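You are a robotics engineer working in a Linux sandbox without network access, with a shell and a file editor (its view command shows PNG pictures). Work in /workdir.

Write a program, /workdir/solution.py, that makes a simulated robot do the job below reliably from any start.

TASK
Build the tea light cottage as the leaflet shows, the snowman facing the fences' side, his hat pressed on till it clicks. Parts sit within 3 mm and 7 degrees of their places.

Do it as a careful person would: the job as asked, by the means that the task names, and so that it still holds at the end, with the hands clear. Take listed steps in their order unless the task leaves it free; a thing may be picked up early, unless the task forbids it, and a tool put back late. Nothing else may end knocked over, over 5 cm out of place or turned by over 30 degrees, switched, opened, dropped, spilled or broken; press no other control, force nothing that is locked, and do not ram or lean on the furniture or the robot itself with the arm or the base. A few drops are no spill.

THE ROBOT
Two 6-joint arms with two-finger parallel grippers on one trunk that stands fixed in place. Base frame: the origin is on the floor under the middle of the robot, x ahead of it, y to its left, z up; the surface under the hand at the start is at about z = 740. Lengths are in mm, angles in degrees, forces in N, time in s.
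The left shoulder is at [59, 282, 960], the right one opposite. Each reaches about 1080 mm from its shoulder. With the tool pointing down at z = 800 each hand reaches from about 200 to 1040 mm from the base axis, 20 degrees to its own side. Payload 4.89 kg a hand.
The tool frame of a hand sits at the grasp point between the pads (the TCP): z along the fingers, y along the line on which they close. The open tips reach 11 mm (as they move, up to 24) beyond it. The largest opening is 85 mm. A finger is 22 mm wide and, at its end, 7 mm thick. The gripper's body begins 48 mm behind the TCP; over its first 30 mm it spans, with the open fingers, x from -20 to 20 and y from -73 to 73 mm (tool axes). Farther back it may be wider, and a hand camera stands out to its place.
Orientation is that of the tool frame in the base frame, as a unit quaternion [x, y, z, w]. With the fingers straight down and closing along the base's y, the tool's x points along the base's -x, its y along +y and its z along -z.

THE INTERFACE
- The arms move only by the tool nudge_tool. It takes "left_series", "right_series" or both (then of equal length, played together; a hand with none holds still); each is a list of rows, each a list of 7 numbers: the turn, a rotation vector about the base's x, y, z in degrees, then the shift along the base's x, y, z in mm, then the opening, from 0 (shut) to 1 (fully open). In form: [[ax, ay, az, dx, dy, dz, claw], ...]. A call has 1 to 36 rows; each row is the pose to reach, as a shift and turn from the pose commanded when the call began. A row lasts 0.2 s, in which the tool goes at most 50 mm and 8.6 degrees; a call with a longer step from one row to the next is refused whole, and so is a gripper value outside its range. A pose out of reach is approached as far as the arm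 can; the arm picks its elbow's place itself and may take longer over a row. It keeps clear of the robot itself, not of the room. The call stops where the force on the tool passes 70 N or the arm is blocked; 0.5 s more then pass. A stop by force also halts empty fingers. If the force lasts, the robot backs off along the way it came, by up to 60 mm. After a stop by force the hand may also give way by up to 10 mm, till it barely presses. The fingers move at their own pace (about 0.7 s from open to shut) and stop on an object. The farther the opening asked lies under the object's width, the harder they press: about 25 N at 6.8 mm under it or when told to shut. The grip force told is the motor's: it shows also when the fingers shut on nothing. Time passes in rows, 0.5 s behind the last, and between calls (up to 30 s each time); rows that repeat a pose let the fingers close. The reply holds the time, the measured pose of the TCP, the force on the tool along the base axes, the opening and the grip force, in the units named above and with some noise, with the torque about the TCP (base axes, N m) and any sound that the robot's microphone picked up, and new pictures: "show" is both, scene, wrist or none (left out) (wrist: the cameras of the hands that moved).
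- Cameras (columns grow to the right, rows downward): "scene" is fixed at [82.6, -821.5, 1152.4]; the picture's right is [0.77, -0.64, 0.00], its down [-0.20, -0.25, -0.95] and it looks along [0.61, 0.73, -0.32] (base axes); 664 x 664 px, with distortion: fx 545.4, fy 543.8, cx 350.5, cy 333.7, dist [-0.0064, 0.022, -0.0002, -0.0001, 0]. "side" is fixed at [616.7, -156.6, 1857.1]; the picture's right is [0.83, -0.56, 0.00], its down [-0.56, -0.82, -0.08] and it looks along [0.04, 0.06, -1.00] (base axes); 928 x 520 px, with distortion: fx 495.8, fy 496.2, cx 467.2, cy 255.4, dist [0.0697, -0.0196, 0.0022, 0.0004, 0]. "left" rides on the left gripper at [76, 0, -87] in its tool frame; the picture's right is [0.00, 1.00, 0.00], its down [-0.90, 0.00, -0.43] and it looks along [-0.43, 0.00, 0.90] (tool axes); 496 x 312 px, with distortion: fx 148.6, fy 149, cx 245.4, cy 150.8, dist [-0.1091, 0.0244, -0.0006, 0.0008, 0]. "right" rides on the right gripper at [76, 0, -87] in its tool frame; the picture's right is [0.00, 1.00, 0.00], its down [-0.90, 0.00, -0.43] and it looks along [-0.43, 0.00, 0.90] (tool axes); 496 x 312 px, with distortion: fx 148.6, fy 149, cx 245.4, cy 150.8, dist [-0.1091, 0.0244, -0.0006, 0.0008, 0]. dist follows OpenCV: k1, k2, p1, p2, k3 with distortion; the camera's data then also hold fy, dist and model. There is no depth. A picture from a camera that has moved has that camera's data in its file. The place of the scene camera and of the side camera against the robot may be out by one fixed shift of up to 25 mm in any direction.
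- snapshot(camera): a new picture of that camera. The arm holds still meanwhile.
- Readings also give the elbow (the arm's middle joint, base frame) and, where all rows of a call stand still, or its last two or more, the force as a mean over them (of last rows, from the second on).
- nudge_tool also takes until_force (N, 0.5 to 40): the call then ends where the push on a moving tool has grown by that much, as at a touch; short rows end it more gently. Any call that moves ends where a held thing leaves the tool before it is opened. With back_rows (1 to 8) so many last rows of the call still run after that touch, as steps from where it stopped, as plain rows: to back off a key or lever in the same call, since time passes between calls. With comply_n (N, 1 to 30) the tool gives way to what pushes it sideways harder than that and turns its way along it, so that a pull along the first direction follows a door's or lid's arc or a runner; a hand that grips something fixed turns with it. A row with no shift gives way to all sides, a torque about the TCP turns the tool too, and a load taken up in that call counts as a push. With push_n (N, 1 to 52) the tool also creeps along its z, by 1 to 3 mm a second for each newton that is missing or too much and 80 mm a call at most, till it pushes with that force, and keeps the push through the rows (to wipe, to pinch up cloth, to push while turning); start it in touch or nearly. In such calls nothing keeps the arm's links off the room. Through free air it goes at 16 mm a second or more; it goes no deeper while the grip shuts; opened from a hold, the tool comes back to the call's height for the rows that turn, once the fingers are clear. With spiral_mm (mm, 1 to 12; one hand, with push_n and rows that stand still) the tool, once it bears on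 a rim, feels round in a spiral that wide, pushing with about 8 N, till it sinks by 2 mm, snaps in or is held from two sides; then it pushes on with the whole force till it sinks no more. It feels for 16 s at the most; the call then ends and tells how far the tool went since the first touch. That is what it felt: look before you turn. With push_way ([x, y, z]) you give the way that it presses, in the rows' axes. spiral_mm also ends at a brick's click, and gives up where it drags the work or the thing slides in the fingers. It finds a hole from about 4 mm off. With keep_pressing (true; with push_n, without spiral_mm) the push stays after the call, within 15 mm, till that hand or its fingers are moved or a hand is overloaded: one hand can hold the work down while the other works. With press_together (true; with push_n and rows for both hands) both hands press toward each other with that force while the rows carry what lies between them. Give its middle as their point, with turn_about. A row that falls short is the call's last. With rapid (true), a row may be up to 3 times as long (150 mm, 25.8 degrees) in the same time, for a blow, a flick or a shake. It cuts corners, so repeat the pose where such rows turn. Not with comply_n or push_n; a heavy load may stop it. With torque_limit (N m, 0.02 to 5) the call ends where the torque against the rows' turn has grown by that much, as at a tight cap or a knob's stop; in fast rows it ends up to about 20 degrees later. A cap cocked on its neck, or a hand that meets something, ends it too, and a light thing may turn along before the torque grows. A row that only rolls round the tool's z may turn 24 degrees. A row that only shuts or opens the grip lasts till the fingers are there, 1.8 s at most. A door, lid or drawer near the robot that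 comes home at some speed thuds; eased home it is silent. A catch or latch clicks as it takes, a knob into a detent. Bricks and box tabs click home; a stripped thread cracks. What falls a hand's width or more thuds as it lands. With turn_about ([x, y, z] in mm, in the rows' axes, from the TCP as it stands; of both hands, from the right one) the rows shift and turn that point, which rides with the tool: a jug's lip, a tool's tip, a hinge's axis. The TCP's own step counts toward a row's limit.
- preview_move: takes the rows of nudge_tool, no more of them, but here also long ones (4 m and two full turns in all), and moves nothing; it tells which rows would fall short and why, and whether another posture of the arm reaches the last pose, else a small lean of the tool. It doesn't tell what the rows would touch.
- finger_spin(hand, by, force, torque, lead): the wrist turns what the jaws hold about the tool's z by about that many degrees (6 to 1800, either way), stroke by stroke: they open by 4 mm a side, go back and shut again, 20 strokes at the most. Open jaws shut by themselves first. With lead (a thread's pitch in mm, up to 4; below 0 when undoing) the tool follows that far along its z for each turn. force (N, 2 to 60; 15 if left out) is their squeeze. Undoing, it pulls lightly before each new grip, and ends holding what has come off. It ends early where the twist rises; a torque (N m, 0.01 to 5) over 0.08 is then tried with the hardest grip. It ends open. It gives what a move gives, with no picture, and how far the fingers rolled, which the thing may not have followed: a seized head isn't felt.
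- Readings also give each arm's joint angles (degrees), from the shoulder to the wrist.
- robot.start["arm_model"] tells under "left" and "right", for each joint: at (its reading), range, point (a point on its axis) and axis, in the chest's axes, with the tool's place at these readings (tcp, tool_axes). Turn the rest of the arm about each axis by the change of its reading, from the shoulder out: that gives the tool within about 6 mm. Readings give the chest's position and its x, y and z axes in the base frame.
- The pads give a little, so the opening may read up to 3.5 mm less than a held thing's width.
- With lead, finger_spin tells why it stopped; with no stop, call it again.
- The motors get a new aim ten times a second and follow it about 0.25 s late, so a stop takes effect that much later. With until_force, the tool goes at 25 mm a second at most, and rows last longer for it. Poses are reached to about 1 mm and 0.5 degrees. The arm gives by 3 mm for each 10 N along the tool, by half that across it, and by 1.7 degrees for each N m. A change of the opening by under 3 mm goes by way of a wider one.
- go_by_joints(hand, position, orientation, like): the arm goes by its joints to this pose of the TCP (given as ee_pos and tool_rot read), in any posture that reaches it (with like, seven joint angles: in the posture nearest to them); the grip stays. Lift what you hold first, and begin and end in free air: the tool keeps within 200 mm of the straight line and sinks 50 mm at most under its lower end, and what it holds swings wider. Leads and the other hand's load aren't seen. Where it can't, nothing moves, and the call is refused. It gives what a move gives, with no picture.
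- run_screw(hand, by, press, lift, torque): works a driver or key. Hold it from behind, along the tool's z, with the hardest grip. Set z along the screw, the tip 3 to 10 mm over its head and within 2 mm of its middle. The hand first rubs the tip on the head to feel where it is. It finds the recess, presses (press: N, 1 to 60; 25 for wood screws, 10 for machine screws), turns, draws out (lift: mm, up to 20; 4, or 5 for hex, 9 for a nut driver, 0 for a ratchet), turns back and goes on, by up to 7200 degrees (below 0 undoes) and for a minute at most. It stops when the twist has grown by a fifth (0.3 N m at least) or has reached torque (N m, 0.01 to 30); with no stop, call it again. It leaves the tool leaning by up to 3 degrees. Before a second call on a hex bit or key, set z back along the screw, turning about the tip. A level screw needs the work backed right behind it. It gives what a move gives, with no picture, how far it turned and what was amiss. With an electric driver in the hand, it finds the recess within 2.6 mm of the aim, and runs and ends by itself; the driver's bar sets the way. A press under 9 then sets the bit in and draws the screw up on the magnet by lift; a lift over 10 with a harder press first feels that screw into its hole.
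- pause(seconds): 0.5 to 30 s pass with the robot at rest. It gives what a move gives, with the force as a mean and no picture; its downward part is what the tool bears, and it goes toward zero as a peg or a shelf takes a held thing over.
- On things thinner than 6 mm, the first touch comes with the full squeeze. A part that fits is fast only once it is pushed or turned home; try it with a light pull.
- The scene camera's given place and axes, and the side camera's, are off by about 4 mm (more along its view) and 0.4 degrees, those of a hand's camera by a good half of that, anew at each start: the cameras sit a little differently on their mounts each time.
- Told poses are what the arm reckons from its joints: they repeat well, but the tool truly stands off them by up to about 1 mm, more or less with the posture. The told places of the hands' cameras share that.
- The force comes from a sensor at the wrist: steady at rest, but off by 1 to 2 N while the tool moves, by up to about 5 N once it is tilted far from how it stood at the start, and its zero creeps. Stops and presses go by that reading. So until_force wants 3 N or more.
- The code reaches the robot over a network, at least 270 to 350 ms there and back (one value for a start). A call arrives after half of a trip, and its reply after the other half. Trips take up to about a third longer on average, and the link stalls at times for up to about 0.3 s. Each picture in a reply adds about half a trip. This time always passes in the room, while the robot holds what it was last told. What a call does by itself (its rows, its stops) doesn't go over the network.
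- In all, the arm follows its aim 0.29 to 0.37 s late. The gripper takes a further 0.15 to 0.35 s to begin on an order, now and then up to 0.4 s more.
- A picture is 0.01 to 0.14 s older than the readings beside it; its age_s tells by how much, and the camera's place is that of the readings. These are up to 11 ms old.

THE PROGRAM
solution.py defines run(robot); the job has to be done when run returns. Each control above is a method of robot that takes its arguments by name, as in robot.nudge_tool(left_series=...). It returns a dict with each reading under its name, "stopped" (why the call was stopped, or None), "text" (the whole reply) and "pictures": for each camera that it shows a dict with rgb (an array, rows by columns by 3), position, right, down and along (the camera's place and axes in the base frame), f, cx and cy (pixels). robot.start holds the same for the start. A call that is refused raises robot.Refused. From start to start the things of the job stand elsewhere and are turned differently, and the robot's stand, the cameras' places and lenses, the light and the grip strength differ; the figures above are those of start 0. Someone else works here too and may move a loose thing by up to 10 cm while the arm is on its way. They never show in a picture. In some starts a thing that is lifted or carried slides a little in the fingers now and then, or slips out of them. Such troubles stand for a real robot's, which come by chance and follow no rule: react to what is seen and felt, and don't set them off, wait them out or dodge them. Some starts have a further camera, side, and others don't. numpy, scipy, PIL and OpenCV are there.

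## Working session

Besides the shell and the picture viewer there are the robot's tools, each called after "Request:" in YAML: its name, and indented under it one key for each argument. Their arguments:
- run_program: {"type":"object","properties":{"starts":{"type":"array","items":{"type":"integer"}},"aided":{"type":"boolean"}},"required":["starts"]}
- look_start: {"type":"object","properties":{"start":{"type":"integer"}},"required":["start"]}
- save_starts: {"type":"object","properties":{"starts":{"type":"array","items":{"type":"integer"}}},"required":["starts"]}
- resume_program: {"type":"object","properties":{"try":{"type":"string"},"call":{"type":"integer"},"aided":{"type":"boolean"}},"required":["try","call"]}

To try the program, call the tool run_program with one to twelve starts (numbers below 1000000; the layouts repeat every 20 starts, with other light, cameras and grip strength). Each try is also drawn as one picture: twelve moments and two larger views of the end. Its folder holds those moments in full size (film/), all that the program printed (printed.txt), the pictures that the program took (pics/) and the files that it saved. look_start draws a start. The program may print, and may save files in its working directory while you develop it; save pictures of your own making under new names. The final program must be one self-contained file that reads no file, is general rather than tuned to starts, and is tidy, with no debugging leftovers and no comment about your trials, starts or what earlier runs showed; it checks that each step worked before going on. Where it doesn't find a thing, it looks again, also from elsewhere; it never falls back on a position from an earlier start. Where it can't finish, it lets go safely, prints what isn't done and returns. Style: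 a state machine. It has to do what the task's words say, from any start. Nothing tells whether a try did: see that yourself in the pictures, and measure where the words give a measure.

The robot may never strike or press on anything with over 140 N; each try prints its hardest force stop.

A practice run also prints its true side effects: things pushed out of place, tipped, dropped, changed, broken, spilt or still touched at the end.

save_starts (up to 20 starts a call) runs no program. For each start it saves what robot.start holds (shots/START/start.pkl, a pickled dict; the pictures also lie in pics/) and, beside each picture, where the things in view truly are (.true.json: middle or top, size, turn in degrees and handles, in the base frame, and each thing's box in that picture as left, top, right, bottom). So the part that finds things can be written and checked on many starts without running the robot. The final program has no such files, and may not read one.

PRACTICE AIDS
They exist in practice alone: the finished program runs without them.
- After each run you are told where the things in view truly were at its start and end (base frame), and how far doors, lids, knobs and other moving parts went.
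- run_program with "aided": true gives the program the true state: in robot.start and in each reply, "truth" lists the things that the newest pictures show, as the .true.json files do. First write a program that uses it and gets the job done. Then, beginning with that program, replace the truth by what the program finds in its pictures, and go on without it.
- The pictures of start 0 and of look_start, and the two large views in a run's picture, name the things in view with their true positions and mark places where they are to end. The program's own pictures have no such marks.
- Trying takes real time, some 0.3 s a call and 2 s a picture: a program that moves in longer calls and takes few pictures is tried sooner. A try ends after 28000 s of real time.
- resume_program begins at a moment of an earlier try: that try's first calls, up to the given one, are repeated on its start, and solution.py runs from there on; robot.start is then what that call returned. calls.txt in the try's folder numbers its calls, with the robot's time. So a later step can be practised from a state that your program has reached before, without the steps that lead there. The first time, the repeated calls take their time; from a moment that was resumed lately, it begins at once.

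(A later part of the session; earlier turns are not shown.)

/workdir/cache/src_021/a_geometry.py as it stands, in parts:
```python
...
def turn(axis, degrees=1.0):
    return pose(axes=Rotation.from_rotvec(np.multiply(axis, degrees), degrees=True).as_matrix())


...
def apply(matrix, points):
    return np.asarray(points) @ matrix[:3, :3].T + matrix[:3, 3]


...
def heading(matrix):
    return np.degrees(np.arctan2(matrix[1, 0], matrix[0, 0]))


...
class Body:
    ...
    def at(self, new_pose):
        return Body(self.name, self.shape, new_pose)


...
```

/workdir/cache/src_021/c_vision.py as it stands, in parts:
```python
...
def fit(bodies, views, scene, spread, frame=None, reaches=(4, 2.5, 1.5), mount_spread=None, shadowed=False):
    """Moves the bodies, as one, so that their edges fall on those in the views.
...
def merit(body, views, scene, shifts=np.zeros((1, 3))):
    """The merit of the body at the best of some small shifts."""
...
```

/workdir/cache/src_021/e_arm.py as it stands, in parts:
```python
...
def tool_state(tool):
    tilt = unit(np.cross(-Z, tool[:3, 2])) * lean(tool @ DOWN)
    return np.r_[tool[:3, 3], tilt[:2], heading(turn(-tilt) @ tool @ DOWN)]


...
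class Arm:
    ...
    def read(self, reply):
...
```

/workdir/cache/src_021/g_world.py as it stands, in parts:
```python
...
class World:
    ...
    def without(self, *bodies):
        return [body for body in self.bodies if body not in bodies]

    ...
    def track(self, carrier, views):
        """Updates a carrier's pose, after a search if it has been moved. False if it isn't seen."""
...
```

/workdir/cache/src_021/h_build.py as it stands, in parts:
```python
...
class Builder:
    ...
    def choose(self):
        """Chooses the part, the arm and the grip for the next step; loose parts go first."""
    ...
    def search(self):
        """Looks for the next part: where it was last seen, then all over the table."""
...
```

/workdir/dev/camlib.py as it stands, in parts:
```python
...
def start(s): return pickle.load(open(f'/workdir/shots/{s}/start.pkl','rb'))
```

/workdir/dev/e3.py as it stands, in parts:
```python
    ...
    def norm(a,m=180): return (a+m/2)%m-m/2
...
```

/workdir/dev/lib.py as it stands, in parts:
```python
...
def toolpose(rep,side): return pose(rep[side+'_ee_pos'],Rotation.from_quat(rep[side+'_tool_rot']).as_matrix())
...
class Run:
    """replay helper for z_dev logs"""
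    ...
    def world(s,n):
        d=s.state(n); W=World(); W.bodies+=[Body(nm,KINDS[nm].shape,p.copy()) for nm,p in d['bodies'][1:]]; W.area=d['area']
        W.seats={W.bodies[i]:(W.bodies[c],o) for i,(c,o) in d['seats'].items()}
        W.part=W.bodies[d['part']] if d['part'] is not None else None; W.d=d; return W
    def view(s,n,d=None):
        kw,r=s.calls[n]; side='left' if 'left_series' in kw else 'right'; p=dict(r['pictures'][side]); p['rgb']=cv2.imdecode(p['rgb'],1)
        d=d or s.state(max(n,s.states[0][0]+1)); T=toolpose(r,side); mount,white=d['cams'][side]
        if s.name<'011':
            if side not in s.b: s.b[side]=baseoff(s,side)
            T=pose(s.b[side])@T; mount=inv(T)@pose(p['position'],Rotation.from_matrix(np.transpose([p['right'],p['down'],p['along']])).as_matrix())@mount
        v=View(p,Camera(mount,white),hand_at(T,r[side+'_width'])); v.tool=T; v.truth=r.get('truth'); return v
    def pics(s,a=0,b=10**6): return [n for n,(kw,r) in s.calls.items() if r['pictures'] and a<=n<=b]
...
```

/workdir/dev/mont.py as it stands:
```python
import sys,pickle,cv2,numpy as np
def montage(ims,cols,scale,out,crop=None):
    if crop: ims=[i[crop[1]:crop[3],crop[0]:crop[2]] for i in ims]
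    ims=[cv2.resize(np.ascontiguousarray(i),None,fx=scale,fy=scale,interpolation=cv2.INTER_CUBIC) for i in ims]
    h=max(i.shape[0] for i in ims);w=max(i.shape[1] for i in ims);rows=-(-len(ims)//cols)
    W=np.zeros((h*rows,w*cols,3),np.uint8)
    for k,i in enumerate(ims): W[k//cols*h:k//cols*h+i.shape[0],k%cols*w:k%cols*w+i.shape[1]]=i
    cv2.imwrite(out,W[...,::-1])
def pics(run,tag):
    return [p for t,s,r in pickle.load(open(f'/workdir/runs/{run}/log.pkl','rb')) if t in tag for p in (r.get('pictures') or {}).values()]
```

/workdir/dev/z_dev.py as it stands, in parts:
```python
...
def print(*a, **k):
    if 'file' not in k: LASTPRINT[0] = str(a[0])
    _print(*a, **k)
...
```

```bash
cd /workdir; awk '/=== 13 /{f=1} f' runs/021_start53/dev.txt | cut -c1-170 | grep -v "settle" | head -50; echo -----; awk '/=== 13 /{f=1} f' runs/021_start46/dev.txt | cut -c1-170 | grep -v settle | head -70
```

```text
c372 choose->LOOK 0s === 13 fir right cost 2.3 final True
c374 look->PICK 0s [ 666.4 -250.8  746.2] l0 [err [0.5 0.1 0.7] yaw 1 tilt 0/0] slant 15 w8
c379 pick->CARRY 0s w 8.1
    load foot[ 0.   0.1 -0.2] rot[-0.1 -0.   0.2] [err [0.5 0.2 0.1] yaw -0 tilt 0/0]
    place d[-0.  -0.3  0. ] q0.99
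    load foot[ 0.   0.1 -0.1] rot[-0.1  0.   0.2] [err [ 0.1 -0.1  0.6] yaw -0 tilt 0/0]
    place d[-0.1 -0.4  0. ] q1.00
    c385 [6] z833.5 F[-0.1, -0.7, 0.5] T[0.11, 0.06, -0.02] w8.1 F-STOP 
      landed [-0.2 -0.1 -1.2] 0.4 f6
c385 seat->CHECK 0s height -1.2 side [-0.2 -0.1] 0.4
    place d[-0.2 -0.1 -0.1] q0.98
    placed fir d0.6 a1.0 [-0.1 -0.4  0. ] [ 0.2 -0.   0.9] q0.92
    in_place True sh0.78
c388 check->CHOOSE 0s 
c388 choose->LOOK 0s === 14 fir right cost 1.5 final True
c390 look->PICK 3s [ 724.6 -260.5  746. ] l0 [err [-1.4  2.5 -1.5] yaw 3 tilt 0/16] slant 0 w8
    strayed False sh0.50
c395 pick->CARRY 0s w 8.1
    load foot[0.  0.1 3.8] rot[-0.  -0.   0.2] [err [ 1.8  0.  -4.8] yaw -0 tilt 0/16]
    place d[0.1 0.1 0.2] q0.95
    load foot[0.  0.1 9.8] rot[-0.  -0.   0.2] [err [  2.1  -0.1 -10.9] yaw -0 tilt 0/16]
    place d[-0.1  0.3  0.2] q0.96
    c400 [6] z842.5 F[0.3, -0.4, -0.6] T[0.06, 0.06, 0.0] w8.1 F-STOP 
      landed [-0.1 -0.6 -2.4] 0.4 f6
c400 seat->CHECK 0s height -2.4 side [-0.1 -0.6] 0.4
    place d[-0.2  0.4  0.1] q0.89
    placed fir d0.8 a0.8 [-0.2  0.2 -0.4] [-0.5  0.4  0.4] q0.33
    in_place False sh-3.11
    place d[-0.2 -0.  -0.2] q0.87
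    placed fir d2.7 a2.0 [ 0.5 -1.1 -2.2] [ 0.6 -0.3 -1.9] q0.20
    in_place False sh-3.11
c406 recover->CHOOSE 0s Step 15: the fir is not in its place.
c406 choose->LOOK 0s === 14 fir left cost 1.4 final True
    best fir sh0.30 g95 [438.5 -86.3 739.3] l28 2s
c412 recover->CHOOSE 0s Step 15: the fir is not where it was.
c412 choose->SEARCH 0s 
    best fir sh0.16 g44 [462.7 -83.7 736.3] l7 3s
    best fir sh0.22 g58 [523.  -89.9 734.2] l65 3s
    best fir sh0.23 g67 [524.  -81.9 736.8] l67 3s
c417 search->CHOOSE 9s 
c417 choose->LOOK 0s === 14 fir right cost 6.4 final True
    best fir sh0.31 g193 [440.2 -84.6 730. ] l24 2s
c422 recover->CHOOSE 0s Step 15: the fir is not where it was.
c422 choose->SEARCH 0s 
    best fir sh0.21 g60 [517.5 -90.8 747.5] l83 3s
    best fir sh0.25 g62 [521.4 -84.  728.4] l60 3s
    best fir sh0.21 g61 [517.4 -88.8 749.6] l86 2s
c426 search->CHOOSE 9s 
c426 choose->LOOK 0s === 14 fir right cost 7.7 final True
    best fir sh0.23 g189 [413.5 -84.1 742.8] l62 3s
-----
c414 choose->LOOK 0s === 13 fir right cost 1.7 final True
    track large tray True d[ 0.2 -0.2 -0.1] -0.1 q0.58
c416 recover->CHOOSE 0s Step 14: the fir lies otherwise than it seemed.
c416 choose->LOOK 0s === 13 fir right cost 2.4 final True
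c421 recover->CHOOSE 0s Step 14: the fir lies otherwise than it seemed.
c421 choose->LOOK 0s === 13 fir right cost 2.4 final True
    track large tray True d[-0.5  0.4  0.5] 0.0 q0.61
    best fir sh0.67 g215 [ 760.8 -185.9  765.2] l20 1s
c424 look->PICK 8s [ 772.5 -179.1  746. ] l0 [err [-2.5 -2.1 -1.5] yaw -60 tilt 0/21] slant 0 w8
    c428 [] z834.4 F[-0.8, -1.2, 2.7] T[0.04, -0.09, 0.03] w0.0 stopped in row 2 (right hand): the held thing left the tool; the commanded pose is now the measured one 
    c429 [20] z837.7 F[-0.5, -0.2, 0.7] T[0.04, -0.07, 0.02] w0.0 stopped in row 2 (right hand): the held thing left the tool; the commanded pose is now the measured one 
c429 recover->CHOOSE 0s Step 14: stopped in row 2 (right hand): the held thing left the tool; the commanded pose is now the measured one.
c429 choose->LOOK 0s === 13 fir right cost 3.6 final True
    best fir sh0.82 g386 [ 769.7 -188.2  758.7] l27 1s
c432 look->PICK 11s [ 774.7 -168.8  746. ] l0 [err [-5.3 -3.8  1.5] yaw 2 tilt 0/38] slant 0 w8
c438 recover->CHOOSE 0s Step 14: the fingers did not close on the fir.
c438 choose->LOOK 0s === 13 fir right cost 4.0 final True
c442 recover->CHOOSE 0s Step 14: the fir lies otherwise than it seemed.
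c442 choose->LOOK 1s === 13 fir right cost 11.6 final False
c449 look->PICK 4s [ 723.1 -177.7  760.1] l90 [err [0.9 0.2 0.1] yaw -0 tilt 90/90] slant 45 w41
c454 pick->CARRY 0s w 41.9
  FUZZ drop fir at 23/23 [ 707.  -191.4  842.1]
c460 recover->SEARCH 0s Step 14: the fir has slipped.
    best fir sh0.91 g672 [ 705.5 -193.4  760. ] l90 2s
c464 search->CHOOSE 2s 
c464 choose->LOOK 1s === 13 fir left cost 9.0 final False
c470 recover->CHOOSE 0s Step 14: the fir lies otherwise than it seemed.
c470 choose->LOOK 2s === 13 fir right cost 8.5 final False
c479 look->PICK 4s [ 705.5 -192.6  761. ] l90 [err [ 1.  -0.4 -6. ] yaw -1 tilt 90/81] slant 15 w41
c485 recover->CHOOSE 0s Step 14: the fingers did not close on the fir.
c485 choose->LOOK 1s === 13 fir left cost 8.7 final False
c493 look->PICK 3s [ 686.8 -192.5  760.5] l90 [err [1.3 0.6 0.5] yaw 0 tilt 90/90] slant 15 w41
c498 pick->CARRY 0s w 41.9
    load foot[0.  0.3 0.5] rot[ 0.  -0.   0.1] [err [ 0.9 -0.5  0. ] yaw -0 tilt 91/91]
    place d[-0.  0.  0.] q0.13
    load foot[0.  0.3 0.5] rot[0.  0.  0.1] [err [ 1.  -0.5  0.2] yaw 0 tilt 91/91]
    place d[-0.  0.  0.] q0.00
    c502 [3] z767.2 F[1.4, 0.9, 2.0] T[-0.13, 0.24, -0.07] w41.9 F-STOP 
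      landed [0.4 0.6 0.3] -0.1 f3
    c503 [6] z767.2 F[1.0, 1.0, 2.1] T[-0.13, 0.19, -0.06] w41.9 F-STOP 
      landed [0.4 0.6 0.4] -0.1 f6
c503 seat->CHECK 0s height 0.6 side [0.4 0.6] -0.1
    place d[-0.  0.  0.] q0.00
    placed fir d0.3 a0.6 [-0.2  0.6  0.2] [ 0.4  0.2 -0.5] q0.96
    in_place True sh0.90
c506 check->CHOOSE 0s 
c506 choose->LOOK 1s === 13 fir right cost 10.0 final False
c515 look->PICK 2s [399.4 -79.6 744. ] l90 [err [ 0.1 -0.3  0. ] yaw 0 tilt 90/90] slant 45 w41
    strayed False sh0.87
c520 pick->CARRY 0s w 41.9
    load foot[4.5 0.  4.4] rot[-0. -0. -0.] [err [-1.5  2.  -2.3] yaw -3 tilt 1/13]
    place d[ 0.2  1.8 -0.1] q0.93
    c523 [12] z823.8 F[0.5, 1.8, -0.6] T[-0.26, -0.05, -0.2] w0.0 stopped in row 7 (right hand): the held thing left the tool; the commanded pose is now the measured one 
c524 recover->SEARCH 0s Step 14: the fir has slipped.
    best fir sh0.91 g669 [ 711.4 -217.8  760. ] l90 3s
c528 search->CHOOSE 4s 
c528 choose->LOOK 2s === 13 fir right cost 8.4 final False
c535 look->PICK 4s [ 711.  -217.2  761.7] l90 [err [ 0.8 -0.3 -1.3] yaw -1 tilt 90/86] slant 15 w41
    strayed False sh0.93
c541 recover->CHOOSE 0s Step 14: the fingers did not close on the fir.
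c541 choose->LOOK 2s === 13 fir right cost 9.0 final False
c547 look->PICK 5s [ 694.3 -220.2  760.4] l90 [err [0.  0.6 0.4] yaw 0 tilt 90/90] slant 15 w41
c553 recover->CHOOSE 0s Step 14: the fingers did not close on the fir.
c553 choose->LOOK 3s === 13 fir left cost 9.0 final False
c561 look->PICK 5s [ 681.1 -222.5  760.3] l90 [err [0.9 0.2 0.3] yaw -0 tilt 90/90] slant 15 w41
c566 pick->CARRY 0s w 41.9
    load foot[-0.2  0.5 -0. ] rot[ 0.  -0.   0.3] [err [ 0.8 -0.8  0.2] yaw -0 tilt 91/91]
    place d[-0.  0.  0.] q0.13
    load foot[-0.2  0.4 -0. ] rot[ 0.  -0.   0.2] [err [ 0.8 -0.5  0.2] yaw -0 tilt 91/91]
    place d[-0.  0.  0.] q0.00
```

```bash
cd /workdir; awk '/=== 6 /{f=1} f' runs/021_start52/dev.txt | cut -c1-150 | grep -v "settle" | head -90
```

```text
c245 choose->LOOK 0s === 6 door gable left cost 1.6 final True
    c246 [] z946.0 F[-0.5, -0.7, 0.6] T[0.1, -0.06, 0.0] w85.1  stops so far: 1, the hardest at 70 N
    c247 [] z936.6 F[-0.9, 0.2, 1.4] T[-0.03, -0.11, 0.0] w85.1  stops so far: 1, the hardest at 70 N
    track small tray True d[ 1.2 -0.9  0.4] -0.3 q0.76
c247 look->PICK 0s [734.6 251.3 746.8] l0 [err [ 0.4 -0.7  0.8] yaw -0 tilt 0/0] slant 0 w6
    c248 [] z936.1 F[-1.2, -0.2, 0.9] T[0.03, -0.15, 0.0] w17.6  stops so far: 1, the hardest at 70 N
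    c249 [] z906.7 F[-0.3, -0.3, 1.2] T[0.04, -0.01, -0.01] w17.6  stops so far: 1, the hardest at 70 N
    c250 [6] z861.4 F[-0.4, 0.0, 0.7] T[-0.01, -0.05, 0.0] w17.6  stops so far: 1, the hardest at 70 N
    c251 [] z861.5 F[-1.0, 0.6, 0.9] T[-0.1, -0.15, 0.03] w5.9  stops so far: 1, the hardest at 70 N
    c252 [] z886.0 F[-0.9, -0.6, 0.5] T[0.08, -0.12, -0.01] w5.9  stops so far: 1, the hardest at 70 N
c252 pick->CARRY 0s w 5.9
    c253 [] z985.3 F[-1.5, -0.1, 1.2] T[0.01, -0.18, 0.02] w5.9  stops so far: 1, the hardest at 70 N
    load foot[-0.2  0.   0.1] rot[ 0.  -0.1  0.3] [err [-0.5  0.3  0.6] yaw -0 tilt 1/1]
    place d[ 0.3  0.3 -0. ] q0.78
    c254 [12] z956.3 F[-0.7, -0.2, 1.0] T[0.02, -0.08, 0.01] w5.9  stops so far: 1, the hardest at 70 N
    load foot[-0.2  0.  -0.3] rot[ 0.  -0.   0.2] [err [-0.8  0.   0.9] yaw 0 tilt 1/1]
    place d[0.2 0.  0. ] q0.78
    c255 [] z955.2 F[-0.8, 0.0, 0.2] T[-0.01, -0.09, 0.02] w5.9  stops so far: 1, the hardest at 70 N
    c256 [3] z949.5 F[-0.5, -0.1, 0.4] T[0.02, -0.05, 0.01] w5.9 F-STOP stops so far: 1, the hardest at 70 N
      landed [-1.7  0.  75.5] -0.3 f3
    c257 [] z956.0 F[-0.9, -0.1, 0.7] T[0.0, -0.11, -0.01] w5.9  stops so far: 1, the hardest at 70 N
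c257 seat->ALIGN 0s height 82.0 side [-1.7  0. ] -0.3
    c258 [12] z955.9 F[-1.2, -0.4, 0.6] T[0.05, -0.15, 0.0] w5.9  stops so far: 1, the hardest at 70 N
    load foot[-0.1  0.  -0.4] rot[ 0.  -0.   0.2] [err [-0.9  0.1  0.7] yaw -0 tilt 1/1]
    place d[ 0.2 -0.1  0.1] q0.79
    c259 [] z954.8 F[-1.6, -0.2, 0.6] T[0.03, -0.2, 0.0] w5.9  stops so far: 1, the hardest at 70 N
    c260 [3] z949.8 F[-1.1, -0.6, 1.2] T[0.07, -0.12, 0.01] w5.9 F-STOP stops so far: 1, the hardest at 70 N
      landed [-2.2 -0.5 75.9] -0.4 f3
    c261 [] z955.6 F[-1.2, -0.4, 0.6] T[0.05, -0.15, 0.0] w5.9  stops so far: 1, the hardest at 70 N
c261 seat->ALIGN 0s height 81.7 side [-2.4 -0.4] -0.4
    c262 [12] z955.7 F[-0.7, 0.0, 0.4] T[0.0, -0.09, -0.01] w5.9  stops so far: 1, the hardest at 70 N
    load foot[-0.1  0.  -0.4] rot[ 0.  -0.   0.2] [err [-0.7 -0.1  1.4] yaw -0 tilt 1/1]
    place d[ 0.2 -0.1  0.1] q0.77
    c263 [] z955.7 F[-0.7, 0.1, 0.2] T[-0.02, -0.09, 0.0] w5.9  stops so far: 1, the hardest at 70 N
    c264 [3] z949.6 F[-0.9, -0.3, 1.0] T[0.04, -0.1, 0.01] w5.9 F-STOP stops so far: 1, the hardest at 70 N
      landed [-1.9  0.5 75.6] -0.4 f3
    c265 [] z956.0 F[-0.2, 0.1, 0.7] T[-0.03, -0.01, 0.01] w5.9  stops so far: 1, the hardest at 70 N
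c265 seat->ALIGN 0s height 82.0 side [-1.9  0.4] -0.4
    c266 [12] z955.9 F[-0.6, 0.3, 0.6] T[-0.04, -0.05, 0.0] w5.9  stops so far: 1, the hardest at 70 N
    load foot[-0.1  0.1 -0.4] rot[ 0.  -0.   0.3] [err [-0.7 -0.2  0.7] yaw -0 tilt 1/1]
    place d[0.3 0.  0.1] q0.80
    c267 [] z954.8 F[-1.0, -0.1, 0.9] T[0.0, -0.1, 0.0] w5.9  stops so far: 1, the hardest at 70 N
    c268 [3] z949.6 F[-0.9, -0.4, 1.6] T[0.05, -0.09, 0.0] w5.9 F-STOP stops so far: 1, the hardest at 70 N
      landed [-1.8  0.4 75.6] -0.4 f3
    c269 [] z956.2 F[-0.5, 0.0, 1.0] T[0.0, -0.05, 0.0] w5.9  stops so far: 1, the hardest at 70 N
c269 seat->ALIGN 0s height 82.2 side [-2.2  0.4] -0.4
    c270 [12] z956.1 F[-0.8, 0.3, 1.2] T[-0.05, -0.09, 0.0] w5.9  stops so far: 1, the hardest at 70 N
    load foot[-0.1  0.1 -0.4] rot[ 0.  -0.   0.3] [err [-0.4 -0.2  0.9] yaw -0 tilt 1/1]
    place d[0.1 0.1 0.1] q0.81
    c271 [] z955.1 F[-1.1, -0.1, 0.9] T[0.01, -0.13, -0.01] w5.9  stops so far: 1, the hardest at 70 N
    c272 [3] z949.6 F[-1.0, 0.5, 1.3] T[-0.08, -0.11, 0.0] w5.9 F-STOP stops so far: 1, the hardest at 70 N
      landed [-1.6  0.1 75.6] -0.4 f3
    c273 [] z955.9 F[-1.3, -0.3, 0.9] T[0.03, -0.15, -0.02] w5.9  stops so far: 1, the hardest at 70 N
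c273 seat->ALIGN 0s height 81.9 side [-2.1  0.5] -0.4
    c274 [12] z955.9 F[-1.3, 0.1, 0.7] T[-0.03, -0.15, 0.0] w5.9  stops so far: 1, the hardest at 70 N
    load foot[-0.1  0.1 -0.4] rot[ 0.  -0.   0.2] [err [-0.  -0.3  0.7] yaw -0 tilt 1/1]
    place d[0.1 0.  0.1] q0.76
    c275 [] z954.7 F[-1.3, 0.4, 1.0] T[-0.06, -0.15, -0.01] w5.9  stops so far: 1, the hardest at 70 N
    c276 [3] z949.7 F[-0.9, -0.5, 1.9] T[0.06, -0.12, 0.01] w5.9 F-STOP stops so far: 1, the hardest at 70 N
      landed [-2.4 -0.6 75.7] -0.4 f3
    c277 [] z956.0 F[-1.0, -0.2, 0.9] T[0.04, -0.12, 0.01] w5.9  stops so far: 1, the hardest at 70 N
c277 seat->ALIGN 0s height 82.0 side [-2.4 -0.2] -0.4
    c278 [12] z955.9 F[-0.9, -0.2, 1.0] T[0.02, -0.11, 0.0] w5.9  stops so far: 1, the hardest at 70 N
    load foot[-0.1  0.1 -0.3] rot[ 0.  -0.   0.2] [err [-0.1 -0.5  0.6] yaw -0 tilt 1/1]
    place d[0.1 0.1 0.1] q0.75
    c279 [] z954.8 F[-1.1, -0.2, 0.5] T[0.01, -0.12, 0.0] w5.9  stops so far: 1, the hardest at 70 N
    c280 [3] z949.6 F[-0.6, -0.3, 1.4] T[0.04, -0.07, 0.02] w5.9 F-STOP stops so far: 1, the hardest at 70 N
      landed [-1.9  0.1 75.6] -0.4 f3
    c281 [] z956.0 F[-0.9, -0.6, 0.7] T[0.07, -0.1, 0.0] w5.9  stops so far: 1, the hardest at 70 N
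    c282 [20] z1031.8 F[-1.1, -0.1, 0.5] T[0.0, -0.15, -0.01] w5.9  stops so far: 1, the hardest at 70 N
c282 recover->CARRY 0s Step 7: the door gable does not go into its place.
    c283 [] z984.8 F[0.4, 0.7, 0.6] T[-0.12, 0.09, 0.01] w5.9  stops so far: 1, the hardest at 70 N
    load foot[-0.1  0.1 -0.2] rot[ 0.  -0.   0.3] [err [-0.3 -0.3  0.4] yaw -0 tilt 1/1]
    place d[ 0.1  0.1 -0. ] q0.76
    c284 [12] z955.9 F[-0.8, 0.2, 0.5] T[-0.03, -0.09, 0.01] w5.9  stops so far: 1, the hardest at 70 N
    load foot[-0.2  0.1 -0.2] rot[ 0.  -0.1  0.3] [err [ 0.1 -0.5  0.5] yaw -0 tilt 1/1]
    place d[ 0.1  0.1 -0. ] q0.76
    c285 [] z954.8 F[-0.9, -0.4, 1.2] T[0.06, -0.09, 0.01] w5.9  stops so far: 1, the hardest at 70 N
    c286 [3] z949.8 F[-1.1, -0.2, 2.2] T[0.01, -0.12, 0.02] w5.9 F-STOP stops so far: 1, the hardest at 70 N
      landed [-2.5 -0.4 75.8] -0.4 f3
    c287 [] z955.8 F[-0.2, -0.1, 0.2] T[0.01, 0.0, -0.02] w5.9  stops so far: 1, the hardest at 70 N
c287 seat->ALIGN 0s height 81.8 side [-2.5 -0.5] -0.4
    c288 [12] z955.7 F[-0.3, -0.1, 0.1] T[-0.01, -0.02, -0.01] w5.9  stops so far: 1, the hardest at 70 N
    load foot[-0.1  0.1 -0.4] rot[ 0.  -0.   0.3] [err [-0.1 -0.2  1.4] yaw -0 tilt 1/1]
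    place d[ 0.1 -0.2 -0. ] q0.77
    c289 [] z954.8 F[-1.0, 0.3, 0.9] T[-0.04, -0.1, 0.0] w5.9  stops so far: 1, the hardest at 70 N
    c290 [3] z949.6 F[-0.8, 0.0, 1.9] T[-0.01, -0.1, 0.02] w5.9 F-STOP stops so far: 1, the hardest at 70 N
      landed [-2.5 -0.1 75.8] -0.4 f3
    c291 [] z955.4 F[-0.9, 0.1, 0.4] T[-0.02, -0.09, 0.0] w5.9  stops so far: 1, the hardest at 70 N
c291 seat->ALIGN 0s height 81.6 side [-2.4  0.1] -0.4
```

```bash
cd /workdir/dev; export OMP_NUM_THREADS=1 OPENBLAS_NUM_THREADS=1; cat > t80.py <<'E'
from lib import *
R=Run('021_start52')
for n in list(range(180,300,6)):
    kw,r=R.calls[n]; side='left' if 'left_series' in kw else 'right'; T=toolpose(r,side)
    print(n,side,T[:3,3],'tilt',tool_state(T)[3:5],(r['stopped'] or '')[:60])
E
python3 t80.py; grep -n "70 N" ../runs/021_start52/dev.txt | head -2 | cut -c1-400; grep -n -B12 -m1 "70 N" ../runs/021_start52/dev.txt | cut -c1-200
```

```text
180 left [699.3 368.3 845.6] tilt [  5.64 -45.14] 
186 left [699.3 370.2 840. ] tilt [  5.21 -45.19] stopped in row 19 (left hand): the force on the tool changed
192 left [699.6 368.  839.1] tilt [  5.38 -45.17] stopped in row 19 (left hand): the force on the tool changed
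198 left [699.6 368.8 845.3] tilt [  5.52 -45.04] 
204 left [698.4 368.5 840.1] tilt [  5.09 -45.2 ] stopped in row 16 (left hand): the force on the tool changed
210 left [699.7 368.3 845.3] tilt [  5.52 -45.04] 
216 left [697.3 368.6 840. ] tilt [  5.52 -45.15] stopped in row 18 (left hand): the force on the tool changed
222 left [712.1 368.9 894.8] tilt [-0.18 -7.79] 
228 left [724.6 371.4 872.4] tilt [ 0.07 -1.15] 
234 left [725.7 371.4 861.2] tilt [1.3  0.06] 
240 left [551.4  76.6 943.9] tilt [ 0.13 -2.06] 
246 left [663.5 245.1 946. ] tilt [1.13 0.22] 
252 left [734.5 251.5 886. ] tilt [1.13 0.21] 
258 left [561.3  -3.  955.9] tilt [ 0.25 -2.17] 
264 left [561.6  -3.4 949.6] tilt [ 0.25 -2.17] stopped in row 18 (left hand): the force on the tool changed
270 left [561.8  -3.3 956.1] tilt [ 0.25 -2.17] 
276 left [562.   -2.3 949.7] tilt [ 0.25 -2.17] stopped in row 20 (left hand): the force on the tool changed
282 left [ 561.8   -3.2 1031.8] tilt [ 0.25 -2.17] 
288 left [562.1  -2.4 955.7] tilt [ 0.25 -2.17] 
294 left [562.1  -2.8 949.5] tilt [ 0.25 -2.17] stopped in row 18 (left hand): the force on the tool changed
216:    c220 [12] z874.2 F[1.7, 1.4, 1.9] T[-0.13, 0.38, -0.12] w0.0 stopped in row 4 (left hand): the force on the tool passed its limit at 70 N (the readings are from after the stop); the commanded pose is now the mea stops so far: 1, the hardest at 70 N
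217:    c221 [] z874.3 F[1.3, 1.2, 1.5] T[-0.08, 0.29, -0.09] w8.1  stops so far: 1, the hardest at 70 N
204-    load foot[2.3 0.5 2.4] rot[-0.3 -0.  -0.3] [err [-0.5  0.6  1. ] yaw 0 tilt 0/0]
205-    place d[ 0.8  0.  -0.2] q0.91
206-    c212 [3] z839.2 F[0.9, 1.4, 3.2] T[-0.12, 0.35, -0.08] w77.6 F-STOP 
207-      landed [ 1.  -0.2  9.9] -0.5 f3
208-c213 seat->ALIGN 0s height 15.9 side [1. 0.] -0.6
209-    load foot[2.3 0.5 2.4] rot[-0.3 -0.  -0.3] [err [-0.7  0.7  0.8] yaw 0 tilt 0/0]
210-    place d[ 1.   0.3 -0.2] q0.90
211-    c216 [3] z840.0 F[2.6, 0.7, 2.4] T[-0.11, 0.37, -0.03] w77.6 F-STOP 
212-      landed [ 0.4  1.9 10.7] 0.1 f3
213-c218 recover->CARRY 0s Step 6: the window gable does not go into its place.
214-    load foot[0.7 0.2 0.7] rot[-0.2 -0.  -0.1] [err [-0.3 -0.6 47.6] yaw 0 tilt 0/0]
215-    place d[ 0.3 -0.6 -0.1] q0.74
216:    c220 [12] z874.2 F[1.7, 1.4, 1.9] T[-0.13, 0.38, -0.12] w0.0 stopped in row 4 (left hand): the force on the tool passed its limit at 70 N (the readings are from after the stop); the commanded 
```

```bash
cd /workdir; cat > dev/t81.py <<'E'
import glob,re,collections
S=collections.defaultdict(list)
for f in sorted(glob.glob('/workdir/runs/0[12]*_start*/dev.txt')):
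    if f.split('/')[3][:3]<'016': continue
    cur=None
    for l in open(f):
        m=re.search(r'=== \d+ (.*) (left|right) cost \S+ final (\w+)',l)
        if m: cur=[m[1],m[3],None,0]
        m=re.search(r'look->PICK.* slant (\d+) w(\d+)',l)
        if m and cur: cur[2]=m[2]
        if cur and ('seat->ALIGN' in l or 'does not go into' in l): cur[3]+=1
        if cur and ('seat->CHECK' in l or 'seat->PRESS' in l or ('recover->S' in l)):
            if cur[3] or 'recover' not in l: S[tuple(cur[:3])].append((str(cur[3])+('x' if 'recover' in l else '')+(f"({f.split('/')[3]})" if cur[3]>3 else '')))
            cur=None
for k in sorted(S,key=str): print(k,len(S[k]),[x for x in S[k] if x!='0'])
E
python3 dev/t81.py; sed -n '150,203p' runs/021_start52/dev.txt | cut -c1-140 | grep -v "place d\|F-STOP"
```

```text
('chimney', 'False', '24') 1 []
('chimney', 'True', '24') 26 ['7(021_start39)']
('door gable', 'False', '78') 1 ['21x(017_start22)']
('door gable', 'True', '6') 30 ['2', '1', '1', '2', '1', '1', '21x(021_start52)', '7(021_start52)']
('fence', 'True', '6') 45 []
('fir', 'False', '41') 5 []
('fir', 'True', '8') 49 ['1']
('hat', 'True', '18') 21 []
('hat', 'True', '28') 8 []
('post', 'False', '20') 4 []
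('post', 'True', '20') 123 []
('roof', 'False', '5') 2 []
('roof', 'True', '14') 26 ['10(021_start39)']
('side wall', 'False', '68') 4 ['1']
('side wall', 'True', '6') 59 ['1', '1', '1', '3', '2', '3', '2', '2']
('snowman', 'False', '32') 8 []
('snowman', 'False', '34') 2 []
('snowman', 'True', '23') 1 ['21x(016_start30)']
('snowman', 'True', '32') 29 ['21x(016_start20)']
('tea light', 'False', '38') 1 []
('tea light', 'True', '38') 30 []
('window gable', 'False', '78') 1 ['14x(021_start52)']
('window gable', 'True', '6') 31 ['1', '6(017_start22)', '1', '2', '1', '1', '2', '1', '1', '1']
      landed [ 0.3 -1.4  9.8] -0.1 f3
c167 seat->ALIGN 0s height 16.2 side [ 0.4 -0.9] -0.2
    load foot[2.5 0.5 2.4] rot[-0.3  0.  -0.3] [err [0.  0.  1.2] yaw 0 tilt 0/1]
      landed [ 0.1 -0.5  8.9] 0.1 f3
c171 seat->ALIGN 0s height 16.6 side [ 0.9 -0.6] -0.4
    load foot[2.4 0.5 2.4] rot[-0.3  0.  -0.3] [err [0.7 0.8 0.7] yaw 1 tilt 0/0]
      landed [-0.1 -0.3  9.6] -0.3 f3
c175 seat->ALIGN 0s height 15.5 side [-0.3 -0.2] -0.4
    load foot[2.4 0.5 2.4] rot[-0.3 -0.  -0.3] [err [-0.  -0.2  0.7] yaw 0 tilt 0/0]
      landed [0.5 0.6 9.1] 0.1 f3
c179 seat->ALIGN 0s height 16.1 side [0.2 0.4] 0.1
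    load foot[2.2 0.4 2.4] rot[-0.3 -0.  -0.3] [err [0.2 0.6 0.4] yaw 0 tilt 0/0]
      landed [-0.1  0.2  9.2] 0.1 f3
c183 seat->ALIGN 0s height 16.1 side [-0.4  0.1] 0.1
    load foot[2.2 0.5 2.4] rot[-0.3 -0.  -0.3] [err [-0.7  0.2  1.1] yaw 0 tilt 0/0]
      landed [ 1.6 -0.3 10.7] -0.4 f3
c188 recover->CARRY 0s Step 6: the window gable does not go into its place.
    load foot[2.  0.4 2.5] rot[-0.3 -0.1 -0.3] [err [-0.   0.2  1.1] yaw 1 tilt 0/0]
    load foot[2.3 0.5 2.4] rot[-0.3 -0.1 -0.3] [err [0.1 0.1 0.8] yaw 1 tilt 0/0]
      landed [-0.3  0.1  9.8] -0.2 f3
c193 seat->ALIGN 0s height 15.7 side [-0.5  0.1] -0.3
    load foot[2.3 0.5 2.4] rot[-0.3 -0.  -0.3] [err [-0.4  0.2  0.4] yaw 1 tilt 0/0]
      landed [-0.3  0.5  9.6] -0.0 f3
c197 seat->ALIGN 0s height 16.2 side [-0.4  0.6] -0.0
    load foot[2.3 0.4 2.4] rot[-0.3 -0.  -0.3] [err [-0.6  0.1  1. ] yaw 0 tilt 0/1]
      landed [-1.5 -0.1  9.8] 0.1 f3
c201 seat->ALIGN 0s height 15.9 side [-1.9 -0.2] 0.0
    load foot[2.2 0.4 2.4] rot[-0.3 -0.  -0.3] [err [-0.3  0.3  1. ] yaw 0 tilt 0/0]
      landed [-0.   1.1 10.8] -0.4 f3
c205 seat->ALIGN 0s height 17.1 side [0.3 1.3] -0.4
    load foot[2.2 0.5 2.4] rot[-0.3 -0.  -0.3] [err [-0.4 -0.   0.8] yaw 1 tilt 0/0]
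      landed [-0.2 -0.1  9.8] 1.2 f3
c209 seat->ALIGN 0s height 16.1 side [ 0.  -0.1] 1.2
```

```bash
cd /workdir/dev; export OMP_NUM_THREADS=1 OPENBLAS_NUM_THREADS=1; cat > t82.py <<'E'
from lib import *
for name,part,a,b in (('021_start52','window gable',160,222),('017_start22','door gable',0,0)):
    R=Run(name)
    t0=[t for t in R.start['truth'] if 'gable' in t['name']]
    for t in t0: print({k:v for k,v in t.items() if k in('name','centre','yaw','tilt','size')})
    if not a:
        L=open(f'/workdir/runs/{name}/dev.txt').read(); m=re.search(r'c(\d+) choose.*door gable \w+ cost \S+ final False',L); a=int(m[1]); b=a+140
    for n in range(a,b):
        kw,r=R.calls[n]; side='left' if 'left_series' in kw else 'right'; T=toolpose(r,side)
        if r['pictures']:
            c=[t for t in r['truth'] if part in t['name']]
            if c: last=c[0],T
        if r['stopped'] and kw.get('until_force',99)<=8 and r[side+'_width']>70:
            t,T0=last; M=T@inv(T0); mid=apply(M,np.array(t['centre'])); s=min(t0,key=lambda u:norm((np.array(u['centre'])-mid)[:2]))
            print(n,(turn(Z,-s['yaw'])[:3,:3]@(mid-s['centre'])).round(1),'yaw',round((t['yaw']+heading(M)-s['yaw']+90)%180-90,1),'tilt',t['tilt'],s['name'][-12:],r[side+'_contact_force'],r[side+'_torque'])
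E
python3 t82.py
```

```text
{'name': 'door gable', 'centre': [730.0, 251.0, 807.0], 'size': [78.0, 6.0, 122.0], 'yaw': -83.0, 'tilt': 0}
{'name': 'window gable', 'centre': [715.0, 370.0, 807.0], 'size': [78.0, 6.0, 122.0], 'yaw': -83.0, 'tilt': 0}
162 [0.2 0.3 9.1] yaw 0.1 tilt 1 window gable [2.2, 0.4, 3.1] [-0.09, 0.36, 0.02]
166 [-0.9  0.8  9.1] yaw 0.1 tilt 1 window gable [2.7, 0.8, 2.9] [-0.11, 0.38, -0.02]
170 [-0.5 -0.1  7.9] yaw 0.3 tilt 1 window gable [1.6, 0.0, 1.2] [-0.07, 0.4, 0.1]
174 [-0.  -0.9  9. ] yaw -0.9 tilt 0 window gable [1.8, 1.0, 2.9] [-0.14, 0.29, -0.04]
178 [-1.4 -0.7  8.6] yaw 0.1 tilt 0 window gable [0.2, 0.8, 1.5] [-0.17, 0.42, -0.06]
182 [-0.  -0.8  8.9] yaw 0.0 tilt 0 window gable [1.3, 0.7, 1.8] [-0.07, 0.41, -0.03]
186 [-2.1  0.2  9.7] yaw -0.5 tilt 0 window gable [2.1, 1.2, 3.0] [-0.08, 0.36, -0.09]
192 [-0.2 -0.6  9. ] yaw -0.9 tilt 0 window gable [1.4, 1.0, 2.1] [-0.06, 0.24, -0.02]
196 [-0.2 -0.8  9.2] yaw -0.6 tilt 0 window gable [2.0, 1.4, 2.0] [-0.17, 0.35, -0.11]
200 [1.1 0.1 8.8] yaw 0.0 tilt 1 window gable [1.0, 1.2, 3.2] [-0.04, 0.32, -0.03]
204 [-0.5 -1.4  9.9] yaw -0.5 tilt 0 window gable [1.8, 0.3, 2.8] [-0.05, 0.39, 0.01]
208 [-0.4 -0.3  9. ] yaw 0.6 tilt 0 window gable [0.6, 1.6, 2.6] [-0.15, 0.29, -0.17]
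212 [-0.9  0.1  8.9] yaw -0.5 tilt 0 window gable [0.9, 1.4, 3.2] [-0.12, 0.35, -0.08]
216 [-0.5 -2.1  9.9] yaw 0.1 tilt 0 window gable [2.6, 0.7, 2.4] [-0.11, 0.37, -0.03]
{'name': 'door gable', 'centre': [715.0, 238.0, 807.0], 'size': [78.0, 6.0, 122.0], 'yaw': -77.0, 'tilt': 0}
{'name': 'window gable', 'centre': [689.0, 355.0, 807.0], 'size': [78.0, 6.0, 122.0], 'yaw': -77.0, 'tilt': 0}
265 [-0.7  0.6  8.9] yaw -0.8 tilt 0 window gable [-1.1, 0.6, 2.9] [-0.14, 0.1, -0.06]
269 [-0.2  1.3  9.3] yaw -0.5 tilt 0 window gable [-1.9, 0.9, 3.1] [-0.22, 0.17, -0.21]
273 [-0.5  0.8  8.7] yaw -1.0 tilt 0 window gable [-1.7, 0.7, 2.7] [-0.14, 0.17, -0.17]
277 [-1.2  1.8  9.8] yaw -1.0 tilt 0 window gable [-1.2, 0.9, 3.4] [-0.14, 0.09, -0.2]
281 [-0.8  0.9  9.4] yaw -1.5 tilt 0 window gable [-0.8, 1.1, 2.5] [-0.2, 0.19, -0.2]
285 [-0.3  2.6 10. ] yaw -1.0 tilt 0 window gable [-0.7, 1.2, 3.1] [-0.15, 0.1, -0.23]
289 [-1.2  0.2  9.5] yaw -1.0 tilt 0 window gable [-1.3, 0.2, 2.5] [-0.16, 0.07, -0.17]
295 [ 0.6  2.2 10.3] yaw -0.5 tilt 1 window gable [-1.0, 0.7, 2.5] [-0.11, 0.05, -0.18]
299 [-0.7  1.8 10.2] yaw -1.5 tilt 1 window gable [-0.1, 1.2, 3.5] [-0.17, 0.14, -0.23]
303 [-1.5  0.1  9.3] yaw -1.0 tilt 1 window gable [-1.0, 0.7, 2.8] [-0.17, 0.14, -0.18]
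307 [0.5 1.  9.1] yaw -0.5 tilt 1 window gable [-1.6, 1.0, 2.0] [-0.18, 0.05, -0.18]
311 [-2.1  1.3  9.6] yaw -1.1 tilt 1 window gable [-0.8, 0.7, 3.1] [-0.12, 0.1, -0.16]
315 [-0.7  2.5 10.4] yaw -1.1 tilt 1 window gable [-0.7, 1.2, 2.9] [-0.12, 0.05, -0.23]
319 [-0.2  1.7  9.2] yaw 0.2 tilt 1 window gable [-1.1, 0.6, 1.8] [-0.15, 0.07, -0.16]
325 [-0.9 -1.6  9.8] yaw -1.4 tilt 1 window gable [-0.5, 0.7, 2.9] [-0.1, 0.1, -0.16]
329 [-0.4 -1.4  9.6] yaw -0.8 tilt 1 window gable [-1.0, 1.3, 3.2] [-0.16, 0.1, -0.24]
333 [-0.1 -0.1  9.9] yaw -2.3 tilt 1 window gable [-1.2, 1.0, 3.2] [-0.19, 0.09, -0.2]
337 [0.1 0.1 9.4] yaw 0.4 tilt 1 window gable [-0.4, 1.2, 2.8] [-0.12, 0.04, -0.24]
341 [0.8 1.2 9.5] yaw -0.9 tilt 1 window gable [-0.7, 1.4, 3.1] [-0.25, 0.13, -0.2]
345 [-0.3  2.5 10. ] yaw -1.2 tilt 1 window gable [-0.7, 1.1, 3.5] [-0.15, 0.14, -0.21]
349 [-0.8  0.9  9.4] yaw -1.1 tilt 1 window gable [-0.6, 0.2, 2.8] [-0.14, 0.17, -0.13]
354 [ 122.6 -351.    -6.5] yaw 59.1 tilt 1 door gable [-0.3, -1.9, 2.7] [-0.14, -0.07, -0.06]
```

```bash
cd /workdir/dev; export OMP_NUM_THREADS=1 OPENBLAS_NUM_THREADS=1; cat > t83.py <<'E'
from lib import *
import collections
S=collections.defaultdict(list)
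for name in sys.argv[1:]:
    Q=Run(name)
    for i,(n,s,d) in enumerate(Q.states):
        if s=='choose' and d['part'] is not None and d['part'] in d['seats']:
            m=Q.states[i+1][0]; ns=Q.pics(n+1,m)
            if not ns: continue
            W=Q.world(n+1); p=W.part; V=[Q.view(k) for k in ns][:5]
            W.track(W.seats[p][0],V); st,rest=p.at(p.pose),W.without(p)
            fit([st],V,rest,(0.4,0.4,0.1,0,0,1),reaches=(2,1.5)); sh=merit(st,V,rest).share
            c=[t for t in V[-1].truth if p.name.split()[-1] in t['name'] and (p.name in t['name'] or 'gable' not in p.name)]
            t=min(c,key=lambda t:norm(p.middle-t['centre'])) if c else None
            bad=t and (t['tilt']>3 or norm(p.middle-t['centre'])>3)
            S[p.name].append(f"{sh:.2f}"+(f"({name[-2:]} c{n} tilt{t['tilt']} d{norm(p.middle-t['centre']):.0f})" if bad else ''))
for k in S: print(k,*sorted(S[k]))
E
ls ../runs | grep "^02[01]"; (python3 t83.py $(ls ../runs | grep "^020") > /tmp/a.txt &  python3 t83.py $(ls ../runs | grep "^021") > /tmp/b.txt; wait); cat /tmp/a.txt /tmp/b.txt
```

```text
020_start31
020_start34
020_start35
020_start36
020_start37
020_start38
021_start39
021_start40
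021_start44
021_start46
021_start52
021_start53
post 0.81 0.82 0.83 0.84 0.85 0.85 0.85 0.85 0.86 0.86 0.86 0.87 0.87 0.87 0.87 0.88 0.88 0.89 0.89 0.89 0.89 0.89 0.89 0.90
window gable 0.94 0.95 0.95 0.95 0.95 0.95
door gable 0.94 0.94 0.94 0.95 0.95 0.95
side wall 0.91 0.92 0.92 0.93 0.93 0.93 0.93 0.93 0.94 0.94 0.95 0.95
fir 0.89 0.89 0.90 0.90 0.90 0.90 0.90 0.90 0.91 0.91 0.91 0.91
fence 0.45 0.47 0.47 0.49 0.49 0.50 0.51 0.51 0.51 0.52 0.52 0.54
post 0.79 0.80 0.80 0.81 0.81 0.82 0.85 0.85 0.85 0.85 0.85 0.85 0.85 0.85 0.86 0.86 0.86 0.87 0.87 0.87 0.87 0.87 0.89 0.89
window gable 0.93 0.94 0.94 0.94 0.95 0.95
door gable 0.67(44 c288 tilt3 d3) 0.94 0.94 0.95 0.95 0.95
side wall 0.02(52 c402 tilt9 d5) 0.44(52 c418 tilt5 d3) 0.80 0.91 0.91 0.92 0.93 0.93 0.93 0.95 0.95 0.95
fir -1.89(46 c414 tilt90 d61) 0.32(46 c421 tilt21 d16) 0.35(53 c388 tilt16 d13) 0.90 0.90 0.90 0.90 0.91 0.91 0.91
fence 0.31(39 c701 tilt9 d4) 0.51 0.53 0.55
```

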